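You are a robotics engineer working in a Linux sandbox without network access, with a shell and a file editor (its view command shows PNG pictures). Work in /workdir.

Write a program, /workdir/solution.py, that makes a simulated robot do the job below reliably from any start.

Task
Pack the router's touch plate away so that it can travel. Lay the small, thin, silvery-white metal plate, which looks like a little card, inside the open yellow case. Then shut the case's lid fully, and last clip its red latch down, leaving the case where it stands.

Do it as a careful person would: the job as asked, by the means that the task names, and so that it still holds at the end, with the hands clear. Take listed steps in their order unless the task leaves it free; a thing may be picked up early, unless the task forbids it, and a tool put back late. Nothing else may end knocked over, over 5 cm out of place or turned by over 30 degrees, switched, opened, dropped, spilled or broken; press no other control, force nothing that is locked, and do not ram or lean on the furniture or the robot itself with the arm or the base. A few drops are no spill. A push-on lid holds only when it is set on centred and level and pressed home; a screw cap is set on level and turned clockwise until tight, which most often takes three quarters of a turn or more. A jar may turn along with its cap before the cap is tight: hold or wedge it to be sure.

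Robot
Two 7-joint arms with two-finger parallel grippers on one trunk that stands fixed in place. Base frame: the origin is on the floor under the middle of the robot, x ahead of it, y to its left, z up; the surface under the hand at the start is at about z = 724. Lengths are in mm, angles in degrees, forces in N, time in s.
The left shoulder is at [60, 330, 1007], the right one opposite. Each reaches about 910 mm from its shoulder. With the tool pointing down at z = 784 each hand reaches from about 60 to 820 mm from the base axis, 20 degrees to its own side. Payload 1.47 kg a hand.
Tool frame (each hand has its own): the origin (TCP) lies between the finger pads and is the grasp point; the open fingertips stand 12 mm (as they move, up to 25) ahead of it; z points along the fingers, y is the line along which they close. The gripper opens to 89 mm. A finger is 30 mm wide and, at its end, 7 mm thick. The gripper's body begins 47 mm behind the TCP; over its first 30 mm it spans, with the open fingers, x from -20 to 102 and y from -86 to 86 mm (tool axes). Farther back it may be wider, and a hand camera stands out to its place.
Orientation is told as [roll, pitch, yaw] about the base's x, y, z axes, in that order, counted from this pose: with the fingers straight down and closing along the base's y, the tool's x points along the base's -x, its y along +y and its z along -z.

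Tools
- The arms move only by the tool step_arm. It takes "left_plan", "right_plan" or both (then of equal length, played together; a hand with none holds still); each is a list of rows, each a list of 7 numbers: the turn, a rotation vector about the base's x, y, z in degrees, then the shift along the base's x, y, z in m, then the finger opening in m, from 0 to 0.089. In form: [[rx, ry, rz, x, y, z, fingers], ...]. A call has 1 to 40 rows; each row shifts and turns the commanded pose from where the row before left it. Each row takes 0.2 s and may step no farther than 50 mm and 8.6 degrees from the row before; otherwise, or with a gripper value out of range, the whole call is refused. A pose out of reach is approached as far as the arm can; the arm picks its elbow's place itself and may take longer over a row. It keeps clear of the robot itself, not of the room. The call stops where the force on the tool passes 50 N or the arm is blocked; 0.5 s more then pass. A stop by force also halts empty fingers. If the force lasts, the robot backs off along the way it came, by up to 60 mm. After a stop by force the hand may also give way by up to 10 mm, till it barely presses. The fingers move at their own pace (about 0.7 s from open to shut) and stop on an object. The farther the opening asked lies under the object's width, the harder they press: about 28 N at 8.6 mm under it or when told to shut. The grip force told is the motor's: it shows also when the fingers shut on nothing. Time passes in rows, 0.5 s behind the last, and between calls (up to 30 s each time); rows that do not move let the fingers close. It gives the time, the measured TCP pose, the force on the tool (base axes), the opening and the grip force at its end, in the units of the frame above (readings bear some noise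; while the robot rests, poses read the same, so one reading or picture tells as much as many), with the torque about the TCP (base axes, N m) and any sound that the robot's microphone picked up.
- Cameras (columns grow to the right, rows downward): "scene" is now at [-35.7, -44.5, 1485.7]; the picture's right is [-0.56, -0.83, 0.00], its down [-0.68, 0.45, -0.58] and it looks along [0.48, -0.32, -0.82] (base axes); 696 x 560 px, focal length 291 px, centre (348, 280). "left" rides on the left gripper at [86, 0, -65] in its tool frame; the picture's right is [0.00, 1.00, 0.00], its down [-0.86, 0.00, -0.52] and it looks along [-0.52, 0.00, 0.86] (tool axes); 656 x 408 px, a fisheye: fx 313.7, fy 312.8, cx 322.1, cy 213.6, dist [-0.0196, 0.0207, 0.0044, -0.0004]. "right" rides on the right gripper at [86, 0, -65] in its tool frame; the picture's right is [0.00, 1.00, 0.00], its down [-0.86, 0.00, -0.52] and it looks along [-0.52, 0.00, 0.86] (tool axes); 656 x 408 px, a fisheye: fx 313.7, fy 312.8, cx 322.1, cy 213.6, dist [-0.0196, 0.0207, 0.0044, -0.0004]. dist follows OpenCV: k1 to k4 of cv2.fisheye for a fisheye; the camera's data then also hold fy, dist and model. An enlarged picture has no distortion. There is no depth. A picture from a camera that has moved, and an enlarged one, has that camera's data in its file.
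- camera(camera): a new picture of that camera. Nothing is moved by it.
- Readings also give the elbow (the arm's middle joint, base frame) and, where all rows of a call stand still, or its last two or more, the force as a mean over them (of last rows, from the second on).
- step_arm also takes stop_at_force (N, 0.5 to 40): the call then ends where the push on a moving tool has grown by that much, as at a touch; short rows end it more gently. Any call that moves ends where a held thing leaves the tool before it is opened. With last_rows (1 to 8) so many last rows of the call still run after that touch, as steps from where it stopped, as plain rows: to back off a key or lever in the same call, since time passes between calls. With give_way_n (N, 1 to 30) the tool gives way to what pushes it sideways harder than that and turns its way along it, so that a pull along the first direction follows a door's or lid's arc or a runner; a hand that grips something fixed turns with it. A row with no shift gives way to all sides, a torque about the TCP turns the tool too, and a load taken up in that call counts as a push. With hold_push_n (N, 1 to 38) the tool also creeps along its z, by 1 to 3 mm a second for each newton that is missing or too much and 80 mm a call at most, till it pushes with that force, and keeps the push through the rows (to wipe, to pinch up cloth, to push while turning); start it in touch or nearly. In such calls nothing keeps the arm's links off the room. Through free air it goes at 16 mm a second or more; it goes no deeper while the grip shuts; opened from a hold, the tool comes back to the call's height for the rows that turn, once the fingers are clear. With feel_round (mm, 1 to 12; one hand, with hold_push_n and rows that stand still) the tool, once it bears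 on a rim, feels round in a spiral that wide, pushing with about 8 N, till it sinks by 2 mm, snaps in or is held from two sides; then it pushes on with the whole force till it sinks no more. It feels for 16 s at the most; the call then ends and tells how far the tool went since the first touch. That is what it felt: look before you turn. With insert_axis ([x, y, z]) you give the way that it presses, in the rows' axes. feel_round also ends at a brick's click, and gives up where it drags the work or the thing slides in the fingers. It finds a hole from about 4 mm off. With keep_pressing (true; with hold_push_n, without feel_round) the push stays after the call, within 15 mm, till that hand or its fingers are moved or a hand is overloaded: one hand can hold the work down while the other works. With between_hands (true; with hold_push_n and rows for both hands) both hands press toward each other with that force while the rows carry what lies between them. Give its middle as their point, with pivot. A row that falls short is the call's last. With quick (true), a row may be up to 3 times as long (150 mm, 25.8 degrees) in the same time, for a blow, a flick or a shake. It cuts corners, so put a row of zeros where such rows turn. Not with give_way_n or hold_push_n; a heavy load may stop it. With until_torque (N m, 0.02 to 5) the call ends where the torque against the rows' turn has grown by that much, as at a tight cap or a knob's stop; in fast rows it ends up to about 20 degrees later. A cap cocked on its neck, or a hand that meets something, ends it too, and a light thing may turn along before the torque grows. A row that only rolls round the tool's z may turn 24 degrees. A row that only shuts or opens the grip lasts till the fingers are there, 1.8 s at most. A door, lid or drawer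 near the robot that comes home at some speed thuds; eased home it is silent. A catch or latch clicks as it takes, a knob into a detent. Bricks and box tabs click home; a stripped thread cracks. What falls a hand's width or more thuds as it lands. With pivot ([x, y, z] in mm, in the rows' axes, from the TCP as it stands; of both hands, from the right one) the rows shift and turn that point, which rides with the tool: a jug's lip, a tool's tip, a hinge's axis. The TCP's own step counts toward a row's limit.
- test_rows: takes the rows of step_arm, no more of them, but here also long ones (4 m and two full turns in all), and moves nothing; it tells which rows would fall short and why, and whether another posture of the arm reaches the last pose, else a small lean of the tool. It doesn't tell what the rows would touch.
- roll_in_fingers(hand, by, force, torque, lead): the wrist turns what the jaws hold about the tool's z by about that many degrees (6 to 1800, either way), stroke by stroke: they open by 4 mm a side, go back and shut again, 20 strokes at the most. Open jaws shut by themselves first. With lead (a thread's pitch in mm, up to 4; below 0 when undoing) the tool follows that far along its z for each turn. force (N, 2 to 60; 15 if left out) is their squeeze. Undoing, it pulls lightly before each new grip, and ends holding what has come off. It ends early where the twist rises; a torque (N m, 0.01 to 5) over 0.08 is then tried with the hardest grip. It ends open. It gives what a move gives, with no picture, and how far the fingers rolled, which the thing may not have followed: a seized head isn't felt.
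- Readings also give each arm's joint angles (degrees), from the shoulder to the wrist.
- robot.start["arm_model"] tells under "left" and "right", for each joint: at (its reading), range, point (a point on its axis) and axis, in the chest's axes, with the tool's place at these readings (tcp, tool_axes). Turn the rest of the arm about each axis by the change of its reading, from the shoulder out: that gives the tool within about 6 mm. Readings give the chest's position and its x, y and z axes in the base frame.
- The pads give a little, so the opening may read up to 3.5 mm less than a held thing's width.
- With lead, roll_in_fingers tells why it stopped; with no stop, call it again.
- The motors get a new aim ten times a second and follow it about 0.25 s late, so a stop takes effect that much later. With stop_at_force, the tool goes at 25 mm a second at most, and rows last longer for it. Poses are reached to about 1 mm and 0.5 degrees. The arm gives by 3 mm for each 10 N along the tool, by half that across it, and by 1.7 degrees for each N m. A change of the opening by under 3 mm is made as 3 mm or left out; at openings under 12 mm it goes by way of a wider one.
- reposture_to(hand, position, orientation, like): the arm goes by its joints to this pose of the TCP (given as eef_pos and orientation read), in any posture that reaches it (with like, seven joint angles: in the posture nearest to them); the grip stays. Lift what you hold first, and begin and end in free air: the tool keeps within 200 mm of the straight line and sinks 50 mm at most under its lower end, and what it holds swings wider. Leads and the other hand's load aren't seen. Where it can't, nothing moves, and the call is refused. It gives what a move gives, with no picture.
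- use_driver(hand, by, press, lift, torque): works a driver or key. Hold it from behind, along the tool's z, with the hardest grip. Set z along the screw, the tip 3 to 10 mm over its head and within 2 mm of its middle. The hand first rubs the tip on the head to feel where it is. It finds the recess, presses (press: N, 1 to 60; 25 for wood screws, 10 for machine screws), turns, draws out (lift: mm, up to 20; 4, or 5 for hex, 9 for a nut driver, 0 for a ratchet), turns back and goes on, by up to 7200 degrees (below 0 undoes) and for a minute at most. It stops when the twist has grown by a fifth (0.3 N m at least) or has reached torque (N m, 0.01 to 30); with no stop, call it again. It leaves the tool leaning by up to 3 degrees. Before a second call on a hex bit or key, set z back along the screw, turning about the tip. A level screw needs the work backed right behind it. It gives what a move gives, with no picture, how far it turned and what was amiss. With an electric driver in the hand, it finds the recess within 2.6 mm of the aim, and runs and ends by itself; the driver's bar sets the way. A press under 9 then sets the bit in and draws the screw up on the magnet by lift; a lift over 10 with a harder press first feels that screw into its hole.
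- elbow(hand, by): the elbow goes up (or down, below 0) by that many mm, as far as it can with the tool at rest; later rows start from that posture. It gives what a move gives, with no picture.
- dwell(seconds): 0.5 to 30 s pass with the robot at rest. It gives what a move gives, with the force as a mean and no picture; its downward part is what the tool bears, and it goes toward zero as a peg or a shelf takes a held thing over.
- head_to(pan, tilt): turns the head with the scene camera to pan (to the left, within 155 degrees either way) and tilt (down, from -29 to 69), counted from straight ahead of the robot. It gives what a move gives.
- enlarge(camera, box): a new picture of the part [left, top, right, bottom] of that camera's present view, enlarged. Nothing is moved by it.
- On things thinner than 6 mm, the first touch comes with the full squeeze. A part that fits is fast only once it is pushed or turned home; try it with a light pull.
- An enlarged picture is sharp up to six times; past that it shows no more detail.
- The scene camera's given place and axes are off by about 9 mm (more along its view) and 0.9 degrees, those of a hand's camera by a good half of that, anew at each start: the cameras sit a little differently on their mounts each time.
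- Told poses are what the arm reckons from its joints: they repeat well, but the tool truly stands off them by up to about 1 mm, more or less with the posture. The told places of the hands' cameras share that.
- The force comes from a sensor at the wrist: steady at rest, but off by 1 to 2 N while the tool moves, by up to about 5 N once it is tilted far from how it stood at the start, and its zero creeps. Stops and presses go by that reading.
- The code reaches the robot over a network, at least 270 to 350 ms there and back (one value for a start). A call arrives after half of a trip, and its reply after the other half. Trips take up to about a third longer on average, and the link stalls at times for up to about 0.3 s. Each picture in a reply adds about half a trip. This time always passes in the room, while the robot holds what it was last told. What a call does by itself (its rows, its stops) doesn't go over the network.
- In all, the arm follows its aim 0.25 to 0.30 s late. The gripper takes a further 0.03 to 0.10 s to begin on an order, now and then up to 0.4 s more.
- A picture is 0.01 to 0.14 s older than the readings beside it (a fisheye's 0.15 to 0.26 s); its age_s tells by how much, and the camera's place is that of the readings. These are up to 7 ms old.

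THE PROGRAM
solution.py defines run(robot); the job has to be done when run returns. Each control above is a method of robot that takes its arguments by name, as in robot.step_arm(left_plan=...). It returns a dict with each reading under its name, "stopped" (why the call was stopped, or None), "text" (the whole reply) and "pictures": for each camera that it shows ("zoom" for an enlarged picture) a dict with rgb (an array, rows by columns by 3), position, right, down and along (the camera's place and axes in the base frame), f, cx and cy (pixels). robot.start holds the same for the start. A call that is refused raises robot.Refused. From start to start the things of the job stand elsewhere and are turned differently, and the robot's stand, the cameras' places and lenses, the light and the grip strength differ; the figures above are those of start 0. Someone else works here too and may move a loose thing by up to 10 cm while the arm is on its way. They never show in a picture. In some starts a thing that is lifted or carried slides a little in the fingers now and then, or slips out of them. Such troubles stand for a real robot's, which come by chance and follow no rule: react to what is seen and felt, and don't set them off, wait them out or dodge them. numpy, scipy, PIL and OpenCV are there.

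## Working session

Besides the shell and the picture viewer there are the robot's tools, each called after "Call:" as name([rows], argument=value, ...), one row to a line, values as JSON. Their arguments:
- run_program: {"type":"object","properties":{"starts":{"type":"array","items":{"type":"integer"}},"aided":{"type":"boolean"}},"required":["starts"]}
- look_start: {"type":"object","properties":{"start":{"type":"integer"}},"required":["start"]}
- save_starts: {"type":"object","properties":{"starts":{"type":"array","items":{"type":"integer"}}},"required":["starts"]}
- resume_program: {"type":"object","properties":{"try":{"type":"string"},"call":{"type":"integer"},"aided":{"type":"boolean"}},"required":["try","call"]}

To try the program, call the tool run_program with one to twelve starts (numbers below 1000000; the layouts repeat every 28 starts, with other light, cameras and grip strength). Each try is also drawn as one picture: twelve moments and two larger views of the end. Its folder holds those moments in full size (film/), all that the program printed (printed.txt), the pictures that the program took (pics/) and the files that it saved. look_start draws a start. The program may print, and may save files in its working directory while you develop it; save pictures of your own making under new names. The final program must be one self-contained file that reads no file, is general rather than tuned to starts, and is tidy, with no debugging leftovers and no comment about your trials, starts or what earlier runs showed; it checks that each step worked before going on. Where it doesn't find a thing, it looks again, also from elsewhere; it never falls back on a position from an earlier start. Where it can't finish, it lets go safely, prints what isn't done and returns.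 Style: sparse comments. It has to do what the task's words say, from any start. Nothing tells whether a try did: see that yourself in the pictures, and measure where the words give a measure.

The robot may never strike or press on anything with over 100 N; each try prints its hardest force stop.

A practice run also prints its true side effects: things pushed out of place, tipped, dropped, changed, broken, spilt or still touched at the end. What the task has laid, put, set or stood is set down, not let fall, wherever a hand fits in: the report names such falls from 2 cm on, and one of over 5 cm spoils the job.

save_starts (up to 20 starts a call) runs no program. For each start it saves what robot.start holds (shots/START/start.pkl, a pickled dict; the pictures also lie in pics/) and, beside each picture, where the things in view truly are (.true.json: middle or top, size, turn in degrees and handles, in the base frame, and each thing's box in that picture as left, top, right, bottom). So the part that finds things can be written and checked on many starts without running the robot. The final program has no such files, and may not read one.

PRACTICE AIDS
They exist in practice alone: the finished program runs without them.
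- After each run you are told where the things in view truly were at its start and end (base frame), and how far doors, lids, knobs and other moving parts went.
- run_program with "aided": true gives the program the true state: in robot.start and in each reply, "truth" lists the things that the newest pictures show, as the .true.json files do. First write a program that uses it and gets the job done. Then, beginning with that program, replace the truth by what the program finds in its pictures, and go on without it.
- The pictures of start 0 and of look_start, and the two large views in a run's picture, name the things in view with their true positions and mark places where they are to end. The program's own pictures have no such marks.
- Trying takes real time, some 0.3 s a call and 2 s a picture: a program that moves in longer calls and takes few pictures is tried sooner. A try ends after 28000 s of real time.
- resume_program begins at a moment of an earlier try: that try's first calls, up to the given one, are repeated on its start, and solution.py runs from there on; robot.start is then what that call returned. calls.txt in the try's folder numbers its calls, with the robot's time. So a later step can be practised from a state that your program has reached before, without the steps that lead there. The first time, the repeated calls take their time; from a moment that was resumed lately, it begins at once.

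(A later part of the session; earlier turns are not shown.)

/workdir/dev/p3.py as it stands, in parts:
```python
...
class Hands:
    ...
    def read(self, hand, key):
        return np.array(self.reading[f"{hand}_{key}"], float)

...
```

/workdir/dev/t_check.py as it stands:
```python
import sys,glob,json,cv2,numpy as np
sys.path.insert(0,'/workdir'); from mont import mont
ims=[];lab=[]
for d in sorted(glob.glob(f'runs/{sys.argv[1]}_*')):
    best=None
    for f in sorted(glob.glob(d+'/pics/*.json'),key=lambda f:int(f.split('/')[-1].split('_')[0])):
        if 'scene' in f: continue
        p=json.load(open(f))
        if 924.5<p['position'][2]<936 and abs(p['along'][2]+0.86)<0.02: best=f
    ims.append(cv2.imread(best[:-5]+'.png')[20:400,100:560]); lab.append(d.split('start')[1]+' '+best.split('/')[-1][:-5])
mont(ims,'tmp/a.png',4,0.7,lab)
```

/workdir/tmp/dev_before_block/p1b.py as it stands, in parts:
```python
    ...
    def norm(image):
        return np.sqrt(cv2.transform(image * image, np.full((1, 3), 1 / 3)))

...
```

```bash
cd /workdir && grep -vE "LOOK|repo" runs/041_start2039/printed.txt | sed -E 's/J=\[[^]]*\]//' | cut -c1-235 | head -75
```

```text
 PLATES [(0.08, [735.0, 146.0], 52), (0.07, [743.0, 118.0], 96), (0.06, [663.0, 510.0], 100)] ([586.0, -91.0, 729.0], -16.0, 0)
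   t=125 step r p=[574.4, -108.2, 1074.6] F=[0.2, 0.4, 0.5] w=88.7    | case [592.0, -70.0, 728.0] -75.0 tilt 0 lid 105.0 latch 80.0 plate [586.0, -91.0, 729.0] -16.0 0
   t=131 step r p=[574.1, -108.3, 1074.0] F=[0.5, -0.2, 0.5] w=88.7    
   t=135 step r p=[262.0, -243.0, 1074.5] F=[0.5, 0.1, 0.5] w=88.7    
 PLATES [(0.25, [587.0, -92.0], 164), (0.08, [735.0, 146.0], 52), (0.07, [743.0, 118.0], 96)] ([586.0, -91.0, 729.0], -16.0, 0)
   t=149 step r p=[574.4, -106.9, 1074.6] F=[0.7, 0.0, 0.9] w=88.7    
   t=155 step r p=[574.1, -107.3, 1073.9] F=[0.8, 0.5, 0.4] w=88.7    
   t=159 step r p=[262.1, -242.4, 1074.6] F=[0.7, 0.7, -0.1] w=88.7    
 PLATES [(0.58, [587.0, -92.0], 164), (0.08, [735.0, 146.0], 52), (0.07, [743.0, 118.0], 96)] ([586.0, -91.0, 729.0], -16.0, 0)
 PLANS 4 [(21.2, 'l', (25.0, 44, 180)), (22.3, 'l', (25.0, 44, 0)), (22.4, 'r', (25.0, 44, 180))]
   t=186 step l p=[587.4, -91.6, 861.2] F=[-0.7, -0.4, 0.4] w=43.9    
 TOOK left (25.0, 44, 180) J [39, 48, 0, 64, 0, 68, -157]
 PLATES [(0.45, [588.5, -92.0], 164), (0.09, [540.5, -173.0], 176), (0.07, [468.5, -216.5], 176)] ([586.0, -91.0, 729.0], -16.0, 0)
   t=195 step l p=[589.1, -90.9, 797.8] F=[-0.3, -0.3, 0.0] w=43.9    
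 PLATES [(0.4, [588.5, -90.5], 164), (0.1, [710.0, -6.5], 100), (0.08, [470.0, -216.5], 176)] ([586.0, -91.0, 729.0], -16.0, 0)
   t=203 step l p=[588.1, -91.0, 764.9] F=[-0.5, -0.6, 0.0] w=43.9    | case [592.0, -70.0, 728.0] -75.0 tilt 0 lid 105.0 latch 80.0 plate [579.0, -39.0, 729.0] -18.0 0
   t=205 step l p=[588.3, -90.9, 759.0] F=[-0.6, 0.0, 0.3] w=43.9    
   t=208 step l p=[588.8, -91.2, 751.9] F=[-0.7, 0.1, 1.0] w=43.9  STOP stopped in row  the force on the tool changed by as much as   
   t=212 step l p=[588.6, -91.1, 753.3] F=[-0.8, 0.2, 2.9] w=13.3    
   t=213 step l p=[588.5, -90.9, 752.2] F=[-0.9, -0.2, 0.1] w=43.9    
stow_plate: the fingers missed the plate
   t=215 step l p=[588.8, -90.8, 822.8] F=[-0.8, -0.4, 0.3] w=43.9    
   t=221 step l p=[231.2, 192.7, 1073.5] F=[0.1, -0.1, 0.6] w=43.9    
   t=228 step l p=[215.9, 485.9, 1073.9] F=[-0.3, -0.6, 0.4] w=88.4    
 PLATES [(0.11, [591.0, -42.0], 160), (0.07, [669.0, 516.0], 100), (0.06, [747.0, 116.0], 96)] ([579.0, -39.0, 729.0], -18.0, 0)
   t=248 step r p=[574.6, -107.7, 1073.9] F=[0.9, 0.7, 0.4] w=88.7    
   t=254 step r p=[574.1, -108.1, 1073.4] F=[0.7, 0.7, -0.1] w=88.7    
   t=258 step r p=[262.1, -243.5, 1074.3] F=[1.3, 0.5, 0.2] w=88.7    
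 PLATES [(0.36, [578.0, -38.3], 160), (0.09, [571.0, 306.0], 8), (0.07, [669.0, 516.0], 100)] ([579.0, -39.0, 729.0], -18.0, 0)
 PLANS 38 [(20.9, 'r', ((-16, 0, 3.0), 60)), (21.3, 'l', ((-16, 0, 3.0), 60)), (21.5, 'r', ((-16, 0, 3.0), 0))]
   t=279 step r p=[593.7, -43.6, 865.9] F=[1.1, 0.9, -0.2] w=0.0    
 TOOK right ((-16, 0, 3.0), 60) J [28, 31, 0, 91, 0, 58, -12]
 PLATES [(0.51, [578.2, -39.8], 164), (0.1, [710.0, -9.8], 104), (0.05, [452.0, -36.8], 96)] ([579.0, -39.0, 729.0], -18.0, 0)
   t=287 step r p=[593.3, -44.0, 801.6] F=[1.1, 0.7, -0.1] w=0.0    
 PLATES [(0.5, [576.9, -39.8], 164), (0.11, [698.2, 14.2], 0), (0.05, [699.7, -29.3], 172)] ([579.0, -39.0, 729.0], -18.0, 0)
   t=296 step r p=[592.0, -44.2, 768.1] F=[0.8, 0.4, 0.1] w=0.0    
   t=297 step r p=[593.7, -43.9, 762.7] F=[0.8, 0.7, 0.1] w=0.0    
   t=300 step r p=[593.7, -43.6, 755.2] F=[0.8, 0.4, 0.8] w=0.0  STOP stopped in row : the force on the tool changed by as much as  
   t=305 step r p=[611.1, -87.1, 755.2] F=[0.6, 1.7, 2.8] w=0.0    | case [595.0, -73.0, 728.0] -75.0 tilt 0 lid 105.0 latch 80.0 plate [596.0, -75.0, 729.0] -22.0 0
   t=307 step r p=[611.1, -87.6, 823.7] F=[1.0, 0.3, 0.1] w=0.0    
   t=312 step r p=[261.5, -240.4, 1074.3] F=[1.0, 0.5, 0.2] w=0.0    
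   t=317 step r p=[215.2, -485.6, 1074.2] F=[0.9, 0.6, 0.1] w=88.7    
 PLATES [(0.25, [603.0, -76.0], 156), (0.09, [747.0, 118.0], 96), (0.06, [737.0, 236.0], 0)] ([596.0, -75.0, 729.0], -22.0, 0)
   t=334 step r p=[568.5, -94.2, 1074.6] F=[0.7, 0.3, 0.0] w=88.7    
   t=339 step r p=[568.2, -94.8, 1074.1] F=[0.8, 0.7, 0.0] w=88.7    
   t=343 step r p=[259.6, -237.5, 1074.5] F=[0.7, 0.7, 0.2] w=88.7    
 PLATES [(0.52, [596.2, -74.3], 156), (0.09, [747.0, 118.0], 96), (0.06, [737.0, 236.0], 0)] ([596.0, -75.0, 729.0], -22.0, 0)
 PLANS 4 [(22.7, 'r', (25.0, 44, 0)), (22.9, 'l', (25.0, 44, 0)), (28.1, 'r', (25.0, 44, 180))]
   t=362 step r p=[597.3, -74.0, 862.6] F=[1.1, 0.5, 0.4] w=43.5    
 TOOK right (25.0, 44, 0) J [26, 30, 0, 94, 0, 56, 50]
 PLATES [(0.65, [593.5, -74.4], 156), (0.11, [714.7, -20.3], 104), (0.08, [486.7, -156.8], 96)] ([596.0, -75.0, 729.0], -22.0, 0)
   t=371 step r p=[592.4, -74.3, 796.5] F=[0.8, 0.4, -0.1] w=43.5    
 PLATES [(0.59, [593.7, -74.4], 156), (0.1, [709.0, 2.1], 104), (0.05, [632.5, -176.4], 176)] ([596.0, -75.0, 729.0], -22.0, 0)
   t=379 step r p=[594.4, -73.8, 764.2] F=[0.7, 0.5, 0.1] w=43.5    
   t=381 step r p=[593.2, -74.3, 758.8] F=[0.7, 0.3, 0.0] w=43.5    
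   t=384 step r p=[593.4, -74.2, 751.5] F=[1.0, 0.2, 0.6] w=43.5  STOP stopped in row : the force on the tool changed by as much as  
   t=386 step r p=[593.7, -75.0, 753.0] F=[0.2, -0.2, 2.5] w=24.8    | case [597.0, -69.0, 728.0] -74.0 tilt 0 lid 105.0 latch 80.0 plate [596.0, -76.0, 729.0] -24.0 0
 FACE 15.86
 FACE 8.61
   t=392 step r p=[592.6, -75.4, 824.0] F=[1.0, 0.4, -0.6] w=24.8    | case [597.0, -69.0, 728.0] -74.0 tilt 0 lid 105.0 latch 80.0 plate [595.0, -76.0, 800.0] -24.0 0
   t=393 step r p=[594.0, -74.5, 825.3] F=[0.9, 0.3, -0.5] w=24.8    | case [597.0, -69.0, 728.0] -74.0 tilt 0 lid 105.0 latch 80.0 plate [596.0, -76.0, 802.0] -24.0 0
   t=403 step r p=[599.0, -73.1, 783.7] F=[0.7, 0.4, -0.3] w=24.8    | case [597.0, -69.0, 728.0] -74.0 tilt 0 lid 105.0 latch 80.0 plate [600.0, -72.0, 760.0] 46.0 0
   t=404 step r p=[596.6, -75.0, 759.9] F=[0.6, 0.4, -0.3] w=24.8    | case [597.0, -69.0, 728.0] -74.0 tilt 0 lid 105.0 latch 80.0 plate [598.0, -74.0, 736.0] 46.0 0
   t=408 step r p=[597.5, -74.8, 753.0] F=[0.7, 0.5, 0.3] w=24.8  STOP stopped in row : the force on the tool changed by as much as  | case [597.0, -69.0, 728.0] -74.0 tilt 0 lid 105.0 latch 80.0 plate [599.0, -73.0, 730.0] 46.0 0
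   t=409 step r p=[597.5, -74.9, 753.0] F=[0.9, 0.6, -0.3] w=36.0    | case [597.0, -69.0, 728.0] -74.0 tilt 0 lid 105.0 latch 80.0 plate [599.0, -73.0, 729.0] 46.0 0
   t=412 step r p=[597.3, -75.3, 865.1] F=[0.8, 0.3, -0.2] w=36.0    
 PLATES [(0.37, [598.0, -74.0], 44), (0.06, [686.5, -126.5], 68), (0.04, [490.0, -155.0], 88)] ([599.0, -73.0, 729.0], 46.0, 0)
   t=418 step r p=[597.6, -75.4, 935.4] F=[0.4, 0.2, -0.3] w=36.0    
   t=422 step r p=[258.8, -236.3, 1073.2] F=[0.7, 0.1, -0.3] w=36.0    
   t=427 step r p=[215.9, -485.6, 1073.4] F=[0.7, 0.4, -0.2] w=88.4    
Done: plate in the case, lid shut, latch clipped.
real 704 cpu 130
.                                                                                                                                                                                                                                          
```

```bash
cd /workdir && python3 - <<'E'
import glob,re,numpy as np
rows=[]
for f in sorted(glob.glob('runs/*/printed.txt')):
    L=open(f).read().split('\n')
    for i,l in enumerate(L):
        m=re.search(r'step [lr] p=\[([^\]]*)\].* w=([\d.]+) .*plate \[([^\]]*)\] (\S+) (\S+)',l)
        if m and 23<float(m[2])<27 and 'STOP' not in l:
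            p=np.array(m[1].split(','),float); q=np.array(m[3].split(','),float)
            if p[2]>805 and np.linalg.norm(p-q)<60 and m[5]!='None':
                t=float(m[5]); t=min(t,180-t)
                rows.append((f.split('/')[1],p[2]-q[2],t,np.linalg.norm((p-q)[:2])))
a=np.array([r[1:] for r in rows]); print(len(a))
print('tcp-plate z pct',np.percentile(a[:,0],[1,10,50,90,99,100]).round(1))
print('tilt pct',np.percentile(a[:,1],[50,90,95,99,100]))
sag=a[:,0]-23.5+30*np.sin(np.radians(a[:,1]))
print('sag pct',np.percentile(sag,[50,90,95,99,100]).round(1))
for r,s in zip(rows,sag):
    if s>3.5: print(r[0],round(r[1],1),r[2],round(r[3],1),round(s,1))
print()
for f in sorted(glob.glob('runs/*/printed.txt')):
    L=open(f).read().split('\n')
    for i,l in enumerate(L):
        if 'slipped' in l:
            for k in L[max(0,i-3):i]:
                if 'STOP' in k: print(f.split('/')[1],re.sub(r'(J|F)=\[[^]]*\]|STOP.*?\|','',k)[:190])
E
```

```text
169
tcp-plate z pct [22.6 23.  23.7 24.4 24.7 25. ]
tilt pct [0. 0. 0. 1. 1.]
sag pct [0.2 0.9 1.  1.4 1.7]

023_start23    t=74 step l p=[399.4, -91.0, 821.2]  w=13.9   case [592.0, -70.0, 728.0] -75.0 tilt 0 lid 105.0 latch 80.0 plate [387.0, -79.0, 736.0] -128.0 90
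023_start24    t=143 step r p=[269.8, -76.3, 821.2]  w=12.7   case [586.0, -133.0, 728.0] 108.0 tilt 0 lid 105.0 latch 80.0 plate [269.0, -79.0, 725.0] 56.0 0
023_start24    t=228 step r p=[490.1, -100.4, 821.7]  w=12.7   case [586.0, -133.0, 728.0] 108.0 tilt 0 lid 105.0 latch 80.0 plate [466.0, -99.0, 725.0] 111.0 0
023_start31    t=76 step l p=[440.7, -15.7, 820.5]  w=12.7   case [620.0, -92.0, 728.0] -119.0 tilt 0 lid 105.0 latch 80.0 plate [408.0, 5.0, 725.0] 95.0 0
023_start33    t=69 step r p=[549.2, -83.9, 816.5]  w=12.9   case [575.0, -247.0, 728.0] -139.0 tilt 0 lid 105.0 latch 80.0 plate [548.0, -82.0, 725.0] 33.0 0
023_start33    t=141 step r p=[498.5, -95.4, 820.5]  w=12.9   case [575.0, -247.0, 728.0] -139.0 tilt 0 lid 105.0 latch 80.0 plate [536.0, -84.0, 726.0] 79.0 3
023_start33    t=367 step r p=[544.4, -243.3, 812.7]  w=14.0   case [575.0, -247.0, 728.0] -139.0 tilt 0 lid 105.0 latch 80.0 plate [540.0, -226.0, 729.0] 37.0 0
023_start37    t=73 step l p=[386.9, -197.2, 820.6]  w=13.2   case [593.0, -303.0, 728.0] 90.0 tilt 0 lid 105.0 latch 80.0 plate [362.0, -209.0, 725.0] -165.0 0
023_start37    t=148 step r p=[465.0, -240.5, 820.7]  w=13.2   case [593.0, -303.0, 728.0] 90.0 tilt 0 lid 105.0 latch 80.0 plate [436.0, -233.0, 725.0] -147.0 0
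023_start37    t=227 step r p=[506.2, -214.7, 820.7]  w=13.2   case [593.0, -303.0, 728.0] 90.0 tilt 0 lid 105.0 latch 80.0 plate [495.0, -212.0, 725.0] -135.0 0
023_start37    t=414 step r p=[477.8, -178.2, 821.3]  w=14.4   case [593.0, -303.0, 728.0] 90.0 tilt 0 lid 105.0 latch 80.0 plate [448.0, -153.0, 725.0] -126.0 0
029_start18    t=76 step l p=[329.9, 239.7, 778.7]  w=14.4   case [304.0, -13.0, 728.0] 74.0 tilt 0 lid 105.0 latch 80.0 plate [329.0, 236.0, 725.0] 141.0 0
029_start18    t=425 step l p=[373.8, 320.3, 789.2]  w=12.8   case [304.0, -13.0, 728.0] 74.0 tilt 0 lid 105.0 latch 80.0 plate [373.0, 321.0, 725.0] 179.0 180
029_start18    t=756 step l p=[319.0, -1.6, 788.8]  w=13.9   case [304.0, -13.0, 728.0] 74.0 tilt 0 lid 105.0 latch 80.0 plate [318.0, 13.0, 729.0] 159.0 0
029_start18    t=900 step l p=[303.3, -1.7, 767.8]  w=14.4   case [305.0, -11.0, 728.0] 74.0 tilt 0 lid 105.0 latch 80.0 plate [302.0, 1.0, 729.0] -128.0 0
029_start23    t=250 step l p=[584.9, -76.0, 812.7]  w=14.4   case [592.0, -70.0, 728.0] -75.0 tilt 0 lid 105.0 latch 80.0 plate [583.0, -95.0, 729.0] -98.0 0
029_start27    t=77 step r p=[331.0, 119.2, 781.6]  w=49.2   case [467.0, -118.0, 728.0] 111.0 tilt 0 lid 105.0 latch 80.0 plate [329.0, 118.0, 725.0] 146.0 0
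029_start27    t=147 step l p=[331.0, 59.7, 785.1]  w=13.7   case [467.0, -118.0, 728.0] 111.0 tilt 0 lid 105.0 latch 80.0 plate [311.0, 54.0, 726.0] 115.0 1
030_start70    t=91 step r p=[551.9, -184.3, 783.0]  w=14.4   case [554.0, -179.0, 728.0] -86.0 tilt 0 lid 105.0 latch 80.0 plate [550.0, -190.0, 729.0] 166.0 0
030_start74    t=77 step l p=[328.5, 224.4, 810.8]  w=12.8   case [304.0, -13.0, 728.0] 74.0 tilt 0 lid 105.0 latch 80.0 plate [328.0, 223.0, 725.0] -133.0 0
030_start77    t=90 step r p=[446.2, 130.2, 820.4]  w=9.5   case [468.0, -24.0, 728.0] -27.0 tilt 0 lid 105.0 latch 80.0 plate [447.0, 137.0, 725.0] 103.0 0
032_start77    t=343 step l p=[488.2, -33.6, 783.3]  w=14.3   case [468.0, -24.0, 728.0] -27.0 tilt 0 lid 105.0 latch 80.0 plate [486.0, -35.0, 729.0] 7.0 0
```

```bash
cd /workdir && cp tmp/final_v3.py solution.py && wc -l solution.py && tail -3 solution.py && python3 dev/t_check.py 040 && cp tmp/a.png tmp/check040.png
```

```text
1184 solution.py
    except (Setback, robot.Refused) as trouble:
        print(f"Stopped: {trouble}")
    print("Not done: " + "; ".join(left_to_do) if left_to_do else "Done: plate in the case, lid shut, latch clipped.")
```

View /workdir/tmp/check040.png

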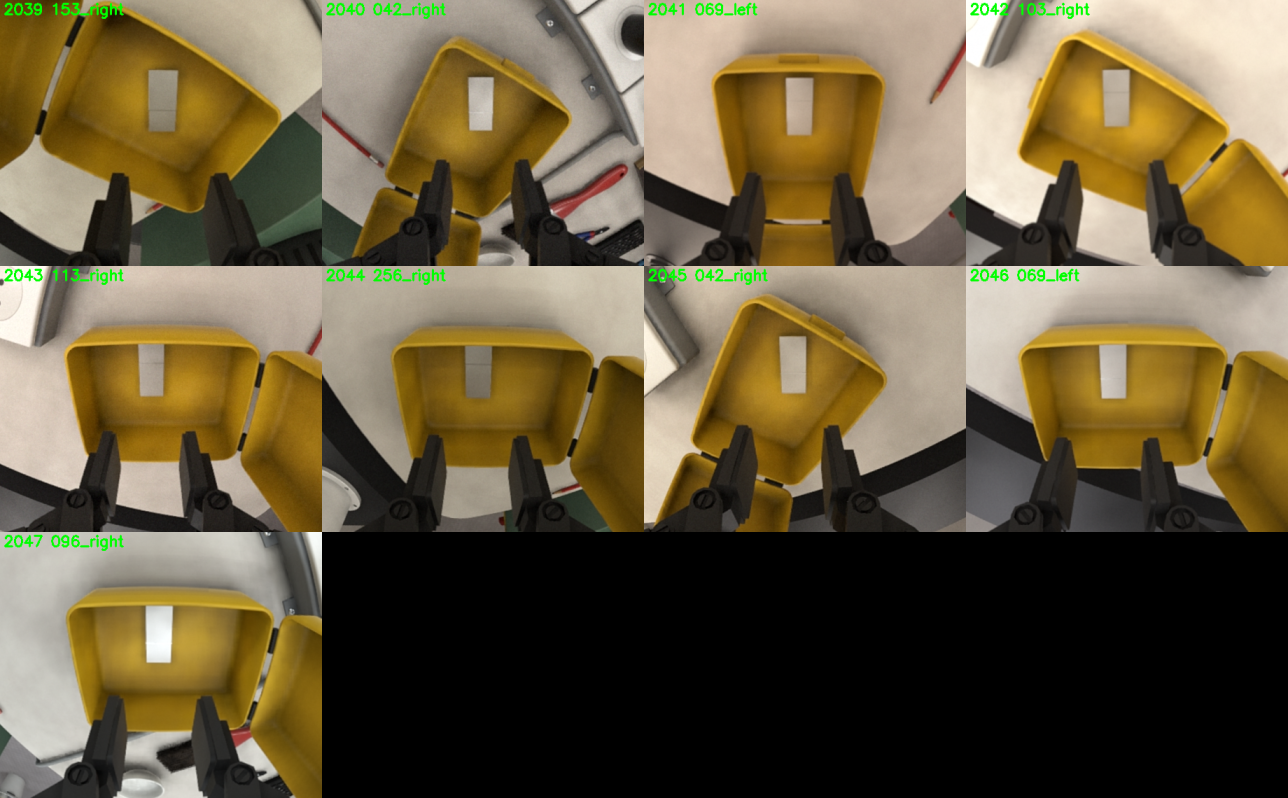

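Call:
run_program(starts=[2048,2049,2050,2051,2052,2053,2055,2056,2057])

```text
start 2048: the program ran to its end; ended at 273 s after 110 calls; force stops 0; side effects: none; picture: runs/042_start2048/film.png
truly, at the start (base frame, mm): aluminium touch plate middle [260.0, 267.0, 725.0], turned 68.0 degrees; yellow case top [348.0, -23.0, 728.0], turned -37.0 degrees; tool case lid middle [246.0, 55.0, 853.0], turned to 105.0 degrees (shut 0.0, open 105.0); red case latch middle [241.0, 59.0, 956.0], turned to 80.0 degrees (shut 0.0, open 80.0)
truly, at the end (base frame, mm): tool case lid middle [349.0, -23.0, 820.0], turned to -0.0 degrees (shut 0.0, open 105.0); red case latch middle [413.0, -75.0, 778.0], turned to -0.0 degrees (shut 0.0, open 80.0); Z minus button middle [520.0, 500.0, 782.0], slid to -0.0 (shut 0.0, open 3.0); Probe button middle [520.0, 458.0, 782.0], slid to -0.0 (shut 0.0, open 3.0); Reset button middle [520.0, 422.0, 782.0], slid to -0.0 (shut 0.0, open 3.0); extractor switch middle [288.0, -595.0, 665.0], slid to -0.0 (shut 0.0, open 30.0); Y minus button middle [520.0, 565.0, 782.0], slid to -0.0 (shut 0.0, open 3.0); Park button middle [548.0, 458.0, 782.0], slid to -0.0 (shut 0.0, open 3.0); program dial middle [536.0, 374.0, 788.0], turned to 0.0 degrees (shut 0.0, open 180.0); X plus button middle [548.0, 536.0, 782.0], slid to -0.0 (shut 0.0, open 3.0); Hold button middle [548.0, 422.0, 782.0], slid to -0.0 (shut 0.0, open 3.0)
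truly, parts that move: tool case lid turns from 0 (shut) to 105 (open) degrees: 105 at the start, -0 to 105 on the way, -0 at the end; red case latch turns from 0 (shut) to 80 (open) degrees: 80 at the start, -0 to 80 on the way, -0 at the end; Z minus button slides from 0 (shut) to 3 (open) mm: -0 at the start, -0 to -0 on the way, -0 at the end; Probe button slides from 0 (shut) to 3 (open) mm: -0 at the start, -0 to -0 on the way, -0 at the end; Reset button slides from 0 (shut) to 3 (open) mm: -0 at the start, -0 to -0 on the way, -0 at the end; Y minus button slides from 0 (shut) to 3 (open) mm: -0 at the start, -0 to -0 on the way, -0 at the end; Park button slides from 0 (shut) to 3 (open) mm: -0 at the start, -0 to -0 on the way, -0 at the end; program dial turns from 0 (shut) to 180 (open) degrees: 0 at the start, 0 to 0 on the way, 0 at the end
Done: plate in the case, lid shut, latch clipped.

start 2049: the program ran to its end; ended at 282 s after 112 calls; force stops 0; side effects: none; picture: runs/042_start2049/film.png
truly, at the start (base frame, mm): aluminium touch plate middle [549.0, -84.0, 725.0], turned 38.0 degrees; yellow case top [575.0, -247.0, 728.0], turned -139.0 degrees; tool case lid middle [672.0, -163.0, 853.0], turned to 105.0 degrees (shut 0.0, open 105.0); red case latch middle [677.0, -159.0, 956.0], turned to 80.0 degrees (shut 0.0, open 80.0); orange-ringed surfacing router bit middle [545.0, 160.0, 755.0], turned 180.0 degrees; green-ringed dovetail router bit middle [545.0, 190.0, 757.0], turned 180.0 degrees; blue-ringed ball router bit middle [545.0, 220.0, 760.0], turned 180.0 degrees; stick battery middle [615.0, 165.0, 770.0], turned -90.0 degrees; blast gate middle [497.0, -710.0, 1152.0], slid to 0.0 (shut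 0.0, open 68.0); yellow-ringed vee router bit middle [545.0, 250.0, 759.0], turned 180.0 degrees; control box plug middle [650.0, 50.0, 774.0], turned 180.0 degrees; yellow tool case middle [573.0, -249.0, 755.0], turned -139.0 degrees; beech bit block middle [545.0, 220.0, 739.0], turned 180.0 degrees; red-ringed straight router bit middle [545.0, 280.0, 761.0], turned 180.0 degrees
truly, at the end (base frame, mm): tool case lid middle [575.0, -248.0, 820.0], turned to -0.0 degrees (shut 0.0, open 105.0); red case latch middle [511.0, -301.0, 778.0], turned to 0.0 degrees (shut 0.0, open 80.0); blast gate middle [497.0, -710.0, 1152.0], slid to 0.0 (shut 0.0, open 68.0); extractor switch middle [338.0, -595.0, 665.0], slid to -0.0 (shut 0.0, open 30.0)
truly, parts that move: tool case lid turns from 0 (shut) to 105 (open) degrees: 105 at the start, -0 to 105 on the way, -0 at the end; red case latch turns from 0 (shut) to 80 (open) degrees: 80 at the start, 0 to 80 on the way, 0 at the end; blast gate slides from 0 (shut) to 68 (open) mm: 0 at the start, 0 to 0 on the way, 0 at the end; extractor switch slides from 0 (shut) to 30 (open) mm: -0 at the start, -0 to -0 on the way, -0 at the end; pliers handle turns from -14 (shut) to 8 (open) degrees: 0 at the start, 0 to 0 on the way, 0 at the end; Space key slides from 0 (shut) to 2 (open) mm: -0 at the start, -0 to -0 on the way, -0 at the end
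Done: plate in the case, lid shut, latch clipped.

start 2050: the program ran to its end; ended at 431 s after 163 calls; force stops 0; side effects: none; picture: runs/042_start2050/film.png
truly, at the start (base frame, mm): aluminium touch plate middle [369.0, 297.0, 725.0], turned -56.0 degrees; yellow case top [358.0, -114.0, 728.0], turned -121.0 degrees; tool case lid middle [423.0, -4.0, 853.0], turned to 105.0 degrees (shut 0.0, open 105.0); red case latch middle [427.0, 2.0, 956.0], turned to 80.0 degrees (shut 0.0, open 80.0); yellow tool case middle [356.0, -117.0, 755.0], turned -121.0 degrees; pencil middle [456.0, -266.0, 728.0], turned 180.0 degrees; orange-ringed surfacing router bit middle [495.0, 160.0, 755.0], turned 180.0 degrees; green-ringed dovetail router bit middle [495.0, 190.0, 757.0], turned 180.0 degrees; blue-ringed ball router bit middle [495.0, 220.0, 760.0], turned 180.0 degrees
truly, at the end (base frame, mm): tool case lid middle [357.0, -115.0, 820.0], turned to -0.0 degrees (shut 0.0, open 105.0); red case latch middle [314.0, -186.0, 778.0], turned to 0.0 degrees (shut 0.0, open 80.0); Z minus button middle [520.0, 500.0, 782.0], slid to -0.0 (shut 0.0, open 3.0); Probe button middle [520.0, 458.0, 782.0], slid to -0.0 (shut 0.0, open 3.0); Reset button middle [520.0, 422.0, 782.0], slid to -0.0 (shut 0.0, open 3.0); Y minus button middle [520.0, 565.0, 782.0], slid to -0.0 (shut 0.0, open 3.0); extractor switch middle [288.0, -595.0, 665.0], slid to -0.0 (shut 0.0, open 30.0); Park button middle [548.0, 458.0, 782.0], slid to -0.0 (shut 0.0, open 3.0); program dial middle [536.0, 374.0, 788.0], turned to 0.0 degrees (shut 0.0, open 180.0); X plus button middle [548.0, 536.0, 782.0], slid to -0.0 (shut 0.0, open 3.0); Hold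 button middle [548.0, 422.0, 782.0], slid to -0.0 (shut 0.0, open 3.0)
truly, parts that move: tool case lid turns from 0 (shut) to 105 (open) degrees: 105 at the start, 0 to 105 on the way, -0 at the end; red case latch turns from 0 (shut) to 80 (open) degrees: 80 at the start, 0 to 80 on the way, 0 at the end; Z minus button slides from 0 (shut) to 3 (open) mm: -0 at the start, -0 to -0 on the way, -0 at the end; Probe button slides from 0 (shut) to 3 (open) mm: -0 at the start, -0 to -0 on the way, -0 at the end; Reset button slides from 0 (shut) to 3 (open) mm: -0 at the start, -0 to -0 on the way, -0 at the end; Y minus button slides from 0 (shut) to 3 (open) mm: -0 at the start, -0 to -0 on the way, -0 at the end; Park button slides from 0 (shut) to 3 (open) mm: -0 at the start, -0 to -0 on the way, -0 at the end; program dial turns from 0 (shut) to 180 (open) degrees: 0 at the start, 0 to 0 on the way, 0 at the end
stow_plate: what was held has slipped from the fingers
stow_plate: what was held has slipped from the fingers
Done: plate in the case, lid shut, latch clipped.

start 2051: the program ran to its end; ended at 427 s after 168 calls; force stops 0; side effects: none; picture: runs/042_start2051/film.png
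truly, at the start (base frame, mm): aluminium touch plate middle [347.0, 283.0, 725.0], turned -96.0 degrees; yellow case top [272.0, -260.0, 728.0], turned -94.0 degrees; tool case lid middle [280.0, -132.0, 853.0], turned to 105.0 degrees (shut 0.0, open 105.0); red case latch middle [280.0, -125.0, 956.0], turned to 80.0 degrees (shut 0.0, open 80.0); blast gate middle [447.0, -660.0, 1152.0], slid to 0.0 (shut 0.0, open 68.0); control box plug middle [600.0, 100.0, 774.0], turned 180.0 degrees; orange-ringed surfacing router bit middle [495.0, 210.0, 755.0], turned 180.0 degrees; stick battery middle [565.0, 215.0, 770.0], turned -90.0 degrees; router plug middle [686.0, 100.0, 774.0], turned 180.0 degrees; green-ringed dovetail router bit middle [495.0, 240.0, 757.0], turned 180.0 degrees; blue-ringed ball router bit middle [495.0, 270.0, 760.0], turned 180.0 degrees
truly, at the end (base frame, mm): tool case lid middle [274.0, -265.0, 820.0], turned to -0.0 degrees (shut 0.0, open 105.0); red case latch middle [266.0, -348.0, 778.0], turned to 0.0 degrees (shut 0.0, open 80.0); yellow tool case middle [273.0, -268.0, 755.0], turned -95.0 degrees; extractor switch middle [288.0, -545.0, 665.0], slid to -0.0 (shut 0.0, open 30.0); Reset button middle [520.0, 472.0, 782.0], slid to -0.0 (shut 0.0, open 3.0); Probe button middle [520.0, 508.0, 782.0], slid to -0.0 (shut 0.0, open 3.0); Z minus button middle [520.0, 550.0, 782.0], slid to -0.0 (shut 0.0, open 3.0); program dial middle [536.0, 424.0, 788.0], turned to 0.0 degrees (shut 0.0, open 180.0); Y minus button middle [520.0, 615.0, 782.0], slid to -0.0 (shut 0.0, open 3.0); Hold button middle [548.0, 472.0, 782.0], slid to -0.0 (shut 0.0, open 3.0); Park button middle [548.0, 508.0, 782.0], slid to -0.0 (shut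 0.0, open 3.0)
truly, parts that move: tool case lid turns from 0 (shut) to 105 (open) degrees: 105 at the start, -0 to 105 on the way, -0 at the end; red case latch turns from 0 (shut) to 80 (open) degrees: 80 at the start, 0 to 80 on the way, 0 at the end; blast gate slides from 0 (shut) to 68 (open) mm: 0 at the start, 0 to 0 on the way, 0 at the end; Reset button slides from 0 (shut) to 3 (open) mm: -0 at the start, -0 to -0 on the way, -0 at the end; Probe button slides from 0 (shut) to 3 (open) mm: -0 at the start, -0 to -0 on the way, -0 at the end; Z minus button slides from 0 (shut) to 3 (open) mm: -0 at the start, -0 to -0 on the way, -0 at the end; program dial turns from 0 (shut) to 180 (open) degrees: 0 at the start, 0 to 0 on the way, 0 at the end; Y minus button slides from 0 (shut) to 3 (open) mm: -0 at the start, -0 to -0 on the way, -0 at the end
stow_plate: what was held has slipped from the fingers
stow_plate: what was held has slipped from the fingers
Done: plate in the case, lid shut, latch clipped.

start 2052: the program ran to its end; ended at 270 s after 109 calls; force stops 0; side effects: none; picture: runs/042_start2052/film.png
truly, at the start (base frame, mm): aluminium touch plate middle [264.0, -111.0, 725.0], turned 92.0 degrees; yellow case top [486.0, -148.0, 728.0], turned 111.0 degrees; tool case lid middle [531.0, -268.0, 853.0], turned to 105.0 degrees (shut 0.0, open 105.0); red case latch middle [534.0, -275.0, 956.0], turned to 80.0 degrees (shut 0.0, open 80.0); blast gate middle [447.0, -660.0, 1152.0], slid to 0.0 (shut 0.0, open 68.0); control box plug middle [600.0, 100.0, 774.0], turned -180.0 degrees; orange-ringed surfacing router bit middle [495.0, 210.0, 755.0], turned 180.0 degrees
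truly, at the end (base frame, mm): tool case lid middle [483.0, -145.0, 820.0], turned to -0.0 degrees (shut 0.0, open 105.0); red case latch middle [454.0, -67.0, 778.0], turned to -0.0 degrees (shut 0.0, open 80.0); extractor switch middle [288.0, -545.0, 665.0], slid to -0.0 (shut 0.0, open 30.0); Reset button middle [520.0, 472.0, 782.0], slid to -0.0 (shut 0.0, open 3.0); Probe button middle [520.0, 508.0, 782.0], slid to -0.0 (shut 0.0, open 3.0); Z minus button middle [520.0, 550.0, 782.0], slid to -0.0 (shut 0.0, open 3.0); program dial middle [536.0, 424.0, 788.0], turned to 0.0 degrees (shut 0.0, open 180.0); Y minus button middle [520.0, 615.0, 782.0], slid to -0.0 (shut 0.0, open 3.0); Hold button middle [548.0, 472.0, 782.0], slid to -0.0 (shut 0.0, open 3.0); Park button middle [548.0, 508.0, 782.0], slid to -0.0 (shut 0.0, open 3.0)
truly, parts that move: tool case lid turns from 0 (shut) to 105 (open) degrees: 105 at the start, -0 to 105 on the way, -0 at the end; red case latch turns from 0 (shut) to 80 (open) degrees: 80 at the start, -0 to 80 on the way, -0 at the end; blast gate slides from 0 (shut) to 68 (open) mm: 0 at the start, 0 to 0 on the way, 0 at the end; Reset button slides from 0 (shut) to 3 (open) mm: -0 at the start, -0 to -0 on the way, -0 at the end; Probe button slides from 0 (shut) to 3 (open) mm: -0 at the start, -0 to -0 on the way, -0 at the end; Z minus button slides from 0 (shut) to 3 (open) mm: -0 at the start, -0 to -0 on the way, -0 at the end; program dial turns from 0 (shut) to 180 (open) degrees: 0 at the start, 0 to 0 on the way, 0 at the end; Y minus button slides from 0 (shut) to 3 (open) mm: -0 at the start, -0 to -0 on the way, -0 at the end
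Done: plate in the case, lid shut, latch clipped.

start 2053: the program ran to its end; ended at 513 s after 196 calls; force stops 0; side effects: none; picture: runs/042_start2053/film.png
truly, at the start (base frame, mm): aluminium touch plate middle [233.0, -246.0, 725.0], turned -179.0 degrees; yellow case top [593.0, -303.0, 728.0], turned 90.0 degrees; tool case lid middle [593.0, -431.0, 853.0], turned to 105.0 degrees (shut 0.0, open 105.0); red case latch middle [593.0, -438.0, 956.0], turned to 80.0 degrees (shut 0.0, open 80.0); blast gate middle [447.0, -760.0, 1152.0], slid to 0.0 (shut 0.0, open 68.0)
truly, at the end (base frame, mm): tool case lid middle [595.0, -304.0, 820.0], turned to -0.0 degrees (shut 0.0, open 105.0); red case latch middle [594.0, -221.0, 778.0], turned to -0.0 degrees (shut 0.0, open 80.0); blast gate middle [447.0, -760.0, 1152.0], slid to 0.0 (shut 0.0, open 68.0); Y minus button middle [520.0, 515.0, 782.0], slid to -0.0 (shut 0.0, open 3.0); Z minus button middle [520.0, 450.0, 782.0], slid to -0.0 (shut 0.0, open 3.0); Probe button middle [520.0, 408.0, 782.0], slid to -0.0 (shut 0.0, open 3.0); Reset button middle [520.0, 372.0, 782.0], slid to -0.0 (shut 0.0, open 3.0); X plus button middle [548.0, 486.0, 782.0], slid to -0.0 (shut 0.0, open 3.0); extractor switch middle [288.0, -645.0, 665.0], slid to -0.0 (shut 0.0, open 30.0); X minus button middle [548.0, 544.0, 782.0], slid to -0.0 (shut 0.0, open 3.0); Park button middle [548.0, 408.0, 782.0], slid to -0.0 (shut 0.0, open 3.0)
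truly, parts that move: tool case lid turns from 0 (shut) to 105 (open) degrees: 105 at the start, -0 to 105 on the way, -0 at the end; red case latch turns from 0 (shut) to 80 (open) degrees: 80 at the start, -0 to 80 on the way, -0 at the end; blast gate slides from 0 (shut) to 68 (open) mm: 0 at the start, 0 to 0 on the way, 0 at the end; Y minus button slides from 0 (shut) to 3 (open) mm: -0 at the start, -0 to -0 on the way, -0 at the end; Z minus button slides from 0 (shut) to 3 (open) mm: -0 at the start, -0 to -0 on the way, -0 at the end; Probe button slides from 0 (shut) to 3 (open) mm: -0 at the start, -0 to -0 on the way, -0 at the end; Reset button slides from 0 (shut) to 3 (open) mm: -0 at the start, -0 to -0 on the way, -0 at the end; X plus button slides from 0 (shut) to 3 (open) mm: -0 at the start, -0 to -0 on the way, -0 at the end
stow_plate: the plate has slipped from the fingers
Done: plate in the case, lid shut, latch clipped.

start 2055: the program ran to its end; ended at 265 s after 112 calls; force stops 0; side effects: none; picture: runs/042_start2055/film.png
truly, at the start (base frame, mm): aluminium touch plate middle [250.0, -135.0, 725.0], turned 146.0 degrees; yellow case top [442.0, -71.0, 728.0], turned -120.0 degrees; tool case lid middle [505.0, 40.0, 853.0], turned to 105.0 degrees (shut 0.0, open 105.0); red case latch middle [509.0, 47.0, 956.0], turned to 80.0 degrees (shut 0.0, open 80.0); orange-ringed surfacing router bit middle [495.0, 210.0, 755.0], turned 180.0 degrees; green-ringed dovetail router bit middle [495.0, 240.0, 757.0], turned 180.0 degrees; stick battery middle [565.0, 215.0, 770.0], turned -90.0 degrees; blue-ringed ball router bit middle [495.0, 270.0, 760.0], turned 180.0 degrees; control box plug middle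 [600.0, 100.0, 774.0], turned 180.0 degrees; yellow tool case middle [440.0, -74.0, 755.0], turned -120.0 degrees; yellow-ringed vee router bit middle [495.0, 300.0, 759.0], turned 180.0 degrees
truly, at the end (base frame, mm): tool case lid middle [440.0, -72.0, 820.0], turned to -0.0 degrees (shut 0.0, open 105.0); red case latch middle [400.0, -144.0, 778.0], turned to -0.0 degrees (shut 0.0, open 80.0); blast gate middle [447.0, -660.0, 1152.0], slid to 0.0 (shut 0.0, open 68.0); extractor switch middle [288.0, -545.0, 665.0], slid to -0.0 (shut 0.0, open 30.0); Reset button middle [520.0, 472.0, 782.0], slid to -0.0 (shut 0.0, open 3.0); Probe button middle [520.0, 508.0, 782.0], slid to -0.0 (shut 0.0, open 3.0); Z minus button middle [520.0, 550.0, 782.0], slid to -0.0 (shut 0.0, open 3.0); program dial middle [536.0, 424.0, 788.0], turned to 0.0 degrees (shut 0.0, open 180.0); Y minus button middle [520.0, 615.0, 782.0], slid to -0.0 (shut 0.0, open 3.0); Hold button middle [548.0, 472.0, 782.0], slid to -0.0 (shut 0.0, open 3.0); Park button middle [548.0, 508.0, 782.0], slid to -0.0 (shut 0.0, open 3.0); red-ringed straight router bit middle [495.0, 330.0, 761.0], turned 180.0 degrees
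truly, parts that move: tool case lid turns from 0 (shut) to 105 (open) degrees: 105 at the start, -0 to 105 on the way, -0 at the end; red case latch turns from 0 (shut) to 80 (open) degrees: 80 at the start, -0 to 80 on the way, -0 at the end; Reset button slides from 0 (shut) to 3 (open) mm: -0 at the start, -0 to -0 on the way, -0 at the end; Probe button slides from 0 (shut) to 3 (open) mm: -0 at the start, -0 to -0 on the way, -0 at the end; Z minus button slides from 0 (shut) to 3 (open) mm: -0 at the start, -0 to -0 on the way, -0 at the end; program dial turns from 0 (shut) to 180 (open) degrees: 0 at the start, 0 to 0 on the way, 0 at the end; Y minus button slides from 0 (shut) to 3 (open) mm: -0 at the start, -0 to -0 on the way, -0 at the end; Hold button slides from 0 (shut) to 3 (open) mm: -0 at the start, -0 to -0 on the way, -0 at the end
Done: plate in the case, lid shut, latch clipped.

start 2056: the program ran to its end; ended at 270 s after 112 calls; force stops 0; side effects: none; picture: runs/042_start2056/film.png
truly, at the start (base frame, mm): aluminium touch plate middle [276.0, 66.0, 725.0], turned 111.0 degrees; yellow case top [349.0, -139.0, 728.0], turned 175.0 degrees; tool case lid middle [477.0, -150.0, 853.0], turned to 105.0 degrees (shut 0.0, open 105.0); red case latch middle [484.0, -151.0, 956.0], turned to 80.0 degrees (shut 0.0, open 80.0); yellow tool case middle [346.0, -139.0, 755.0], turned 175.0 degrees; orange-ringed surfacing router bit middle [495.0, 110.0, 755.0], turned 180.0 degrees; green-ringed dovetail router bit middle [495.0, 140.0, 757.0], turned 180.0 degrees; blue-ringed ball router bit middle [495.0, 170.0, 760.0], turned 180.0 degrees
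truly, at the end (base frame, mm): tool case lid middle [350.0, -136.0, 820.0], turned to -0.0 degrees (shut 0.0, open 105.0); red case latch middle [267.0, -132.0, 778.0], turned to -0.0 degrees (shut 0.0, open 80.0); Y minus button middle [520.0, 515.0, 782.0], slid to -0.0 (shut 0.0, open 3.0); Z minus button middle [520.0, 450.0, 782.0], slid to -0.0 (shut 0.0, open 3.0); Probe button middle [520.0, 408.0, 782.0], slid to -0.0 (shut 0.0, open 3.0); Reset button middle [520.0, 372.0, 782.0], slid to -0.0 (shut 0.0, open 3.0); X plus button middle [548.0, 486.0, 782.0], slid to -0.0 (shut 0.0, open 3.0); extractor switch middle [288.0, -645.0, 665.0], slid to -0.0 (shut 0.0, open 30.0); X minus button middle [548.0, 544.0, 782.0], slid to -0.0 (shut 0.0, open 3.0); Park button middle [548.0, 408.0, 782.0], slid to -0.0 (shut 0.0, open 3.0)
truly, parts that move: tool case lid turns from 0 (shut) to 105 (open) degrees: 105 at the start, -0 to 105 on the way, -0 at the end; red case latch turns from 0 (shut) to 80 (open) degrees: 80 at the start, -0 to 80 on the way, -0 at the end; Y minus button slides from 0 (shut) to 3 (open) mm: -0 at the start, -0 to -0 on the way, -0 at the end; Z minus button slides from 0 (shut) to 3 (open) mm: -0 at the start, -0 to -0 on the way, -0 at the end; Probe button slides from 0 (shut) to 3 (open) mm: -0 at the start, -0 to -0 on the way, -0 at the end; Reset button slides from 0 (shut) to 3 (open) mm: -0 at the start, -0 to -0 on the way, -0 at the end; X plus button slides from 0 (shut) to 3 (open) mm: -0 at the start, -0 to -0 on the way, -0 at the end; X minus button slides from 0 (shut) to 3 (open) mm: -0 at the start, -0 to -0 on the way, -0 at the end
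Done: plate in the case, lid shut, latch clipped.

start 2057: the program ran to its end; ended at 282 s after 118 calls; force stops 0; side effects: none; picture: runs/042_start2057/film.png
truly, at the start (base frame, mm): aluminium touch plate middle [449.0, -133.0, 725.0], turned -14.0 degrees; yellow case top [624.0, -188.0, 728.0], turned 68.0 degrees; tool case lid middle [576.0, -307.0, 853.0], turned to 105.0 degrees (shut 0.0, open 105.0); red case latch middle [573.0, -313.0, 956.0], turned to 80.0 degrees (shut 0.0, open 80.0); orange-ringed surfacing router bit middle [495.0, 110.0, 755.0], turned 180.0 degrees; green-ringed dovetail router bit middle [495.0, 140.0, 757.0], turned 180.0 degrees; stick battery middle [565.0, 115.0, 770.0], turned -90.0 degrees; blue-ringed ball router bit middle [495.0, 170.0, 760.0], turned 180.0 degrees; control box plug middle [600.0, 0.0, 774.0], turned -180.0 degrees; yellow-ringed vee router bit middle [495.0, 200.0, 759.0], turned 180.0 degrees; beech bit block middle [495.0, 170.0, 739.0], turned -180.0 degrees; red-ringed straight router bit middle [495.0, 230.0, 761.0], turned 180.0 degrees; control box cord middle [576.0, 156.0, 740.0]; router plug middle [686.0, 0.0, 774.0], turned -180.0 degrees; program dial middle [536.0, 324.0, 788.0], turned to 0.0 degrees (shut 0.0, open 180.0)
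truly, at the end (base frame, mm): tool case lid middle [625.0, -186.0, 820.0], turned to -0.0 degrees (shut 0.0, open 105.0); red case latch middle [659.0, -110.0, 778.0], turned to -0.0 degrees (shut 0.0, open 80.0); Z minus button middle [520.0, 450.0, 782.0], slid to -0.0 (shut 0.0, open 3.0); Probe button middle [520.0, 408.0, 782.0], slid to -0.0 (shut 0.0, open 3.0); Reset button middle [520.0, 372.0, 782.0], slid to -0.0 (shut 0.0, open 3.0); X plus button middle [548.0, 486.0, 782.0], slid to -0.0 (shut 0.0, open 3.0); extractor switch middle [288.0, -645.0, 665.0], slid to -0.0 (shut 0.0, open 30.0); Park button middle [548.0, 408.0, 782.0], slid to -0.0 (shut 0.0, open 3.0)
truly, parts that move: tool case lid turns from 0 (shut) to 105 (open) degrees: 105 at the start, -0 to 105 on the way, -0 at the end; red case latch turns from 0 (shut) to 80 (open) degrees: 80 at the start, -0 to 80 on the way, -0 at the end; program dial turns from 0 (shut) to 180 (open) degrees: 0 at the start, 0 to 0 on the way, 0 at the end; Y minus button slides from 0 (shut) to 3 (open) mm: -0 at the start, -0 to -0 on the way, -0 at the end; Z minus button slides from 0 (shut) to 3 (open) mm: -0 at the start, -0 to -0 on the way, -0 at the end; Probe button slides from 0 (shut) to 3 (open) mm: -0 at the start, -0 to -0 on the way, -0 at the end; Reset button slides from 0 (shut) to 3 (open) mm: -0 at the start, -0 to -0 on the way, -0 at the end; X plus button slides from 0 (shut) to 3 (open) mm: -0 at the start, -0 to -0 on the way, -0 at the end
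Done: plate in the case, lid shut, latch clipped.
```

```bash
cd /workdir && cmp solution.py tmp/final_v3.py && echo same && cmp solution.py runs/042_start2057/solution.py && python3 dev/t_check.py 042 && cp tmp/a.png tmp/check042.png
for k in slipped "missed" "not where"; do echo "$k: $(cat runs/039_*/printed.txt runs/040_*/printed.txt runs/042_*/printed.txt | grep -c "$k") in $(grep -l "$k" runs/039_*/printed.txt runs/040_*/printed.txt runs/042_*/printed.txt | wc -l) tries"; done
cat runs/039_*/printed.txt runs/040_*/printed.txt runs/042_*/printed.txt | sort | uniq -c
```

```text
same
slipped: 14 in 9 tries
missed: 7 in 7 tries
not where: 1 in 1 tries
     28 Done: plate in the case, lid shut, latch clipped.
      7 stow_plate: the fingers missed the plate
      2 stow_plate: the plate has slipped from the fingers
      1 stow_plate: the plate is not where it was seen
     12 stow_plate: what was held has slipped from the fingers
```

View /workdir/tmp/check042.png

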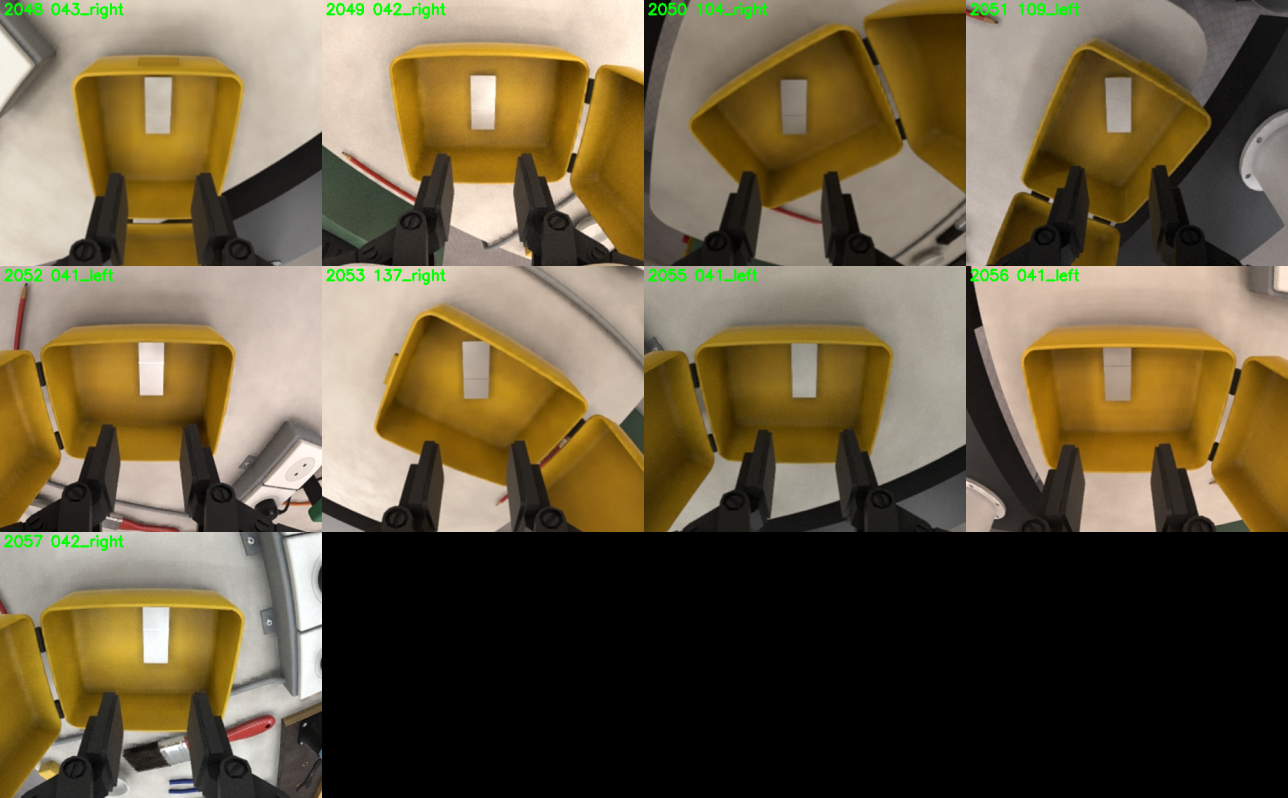

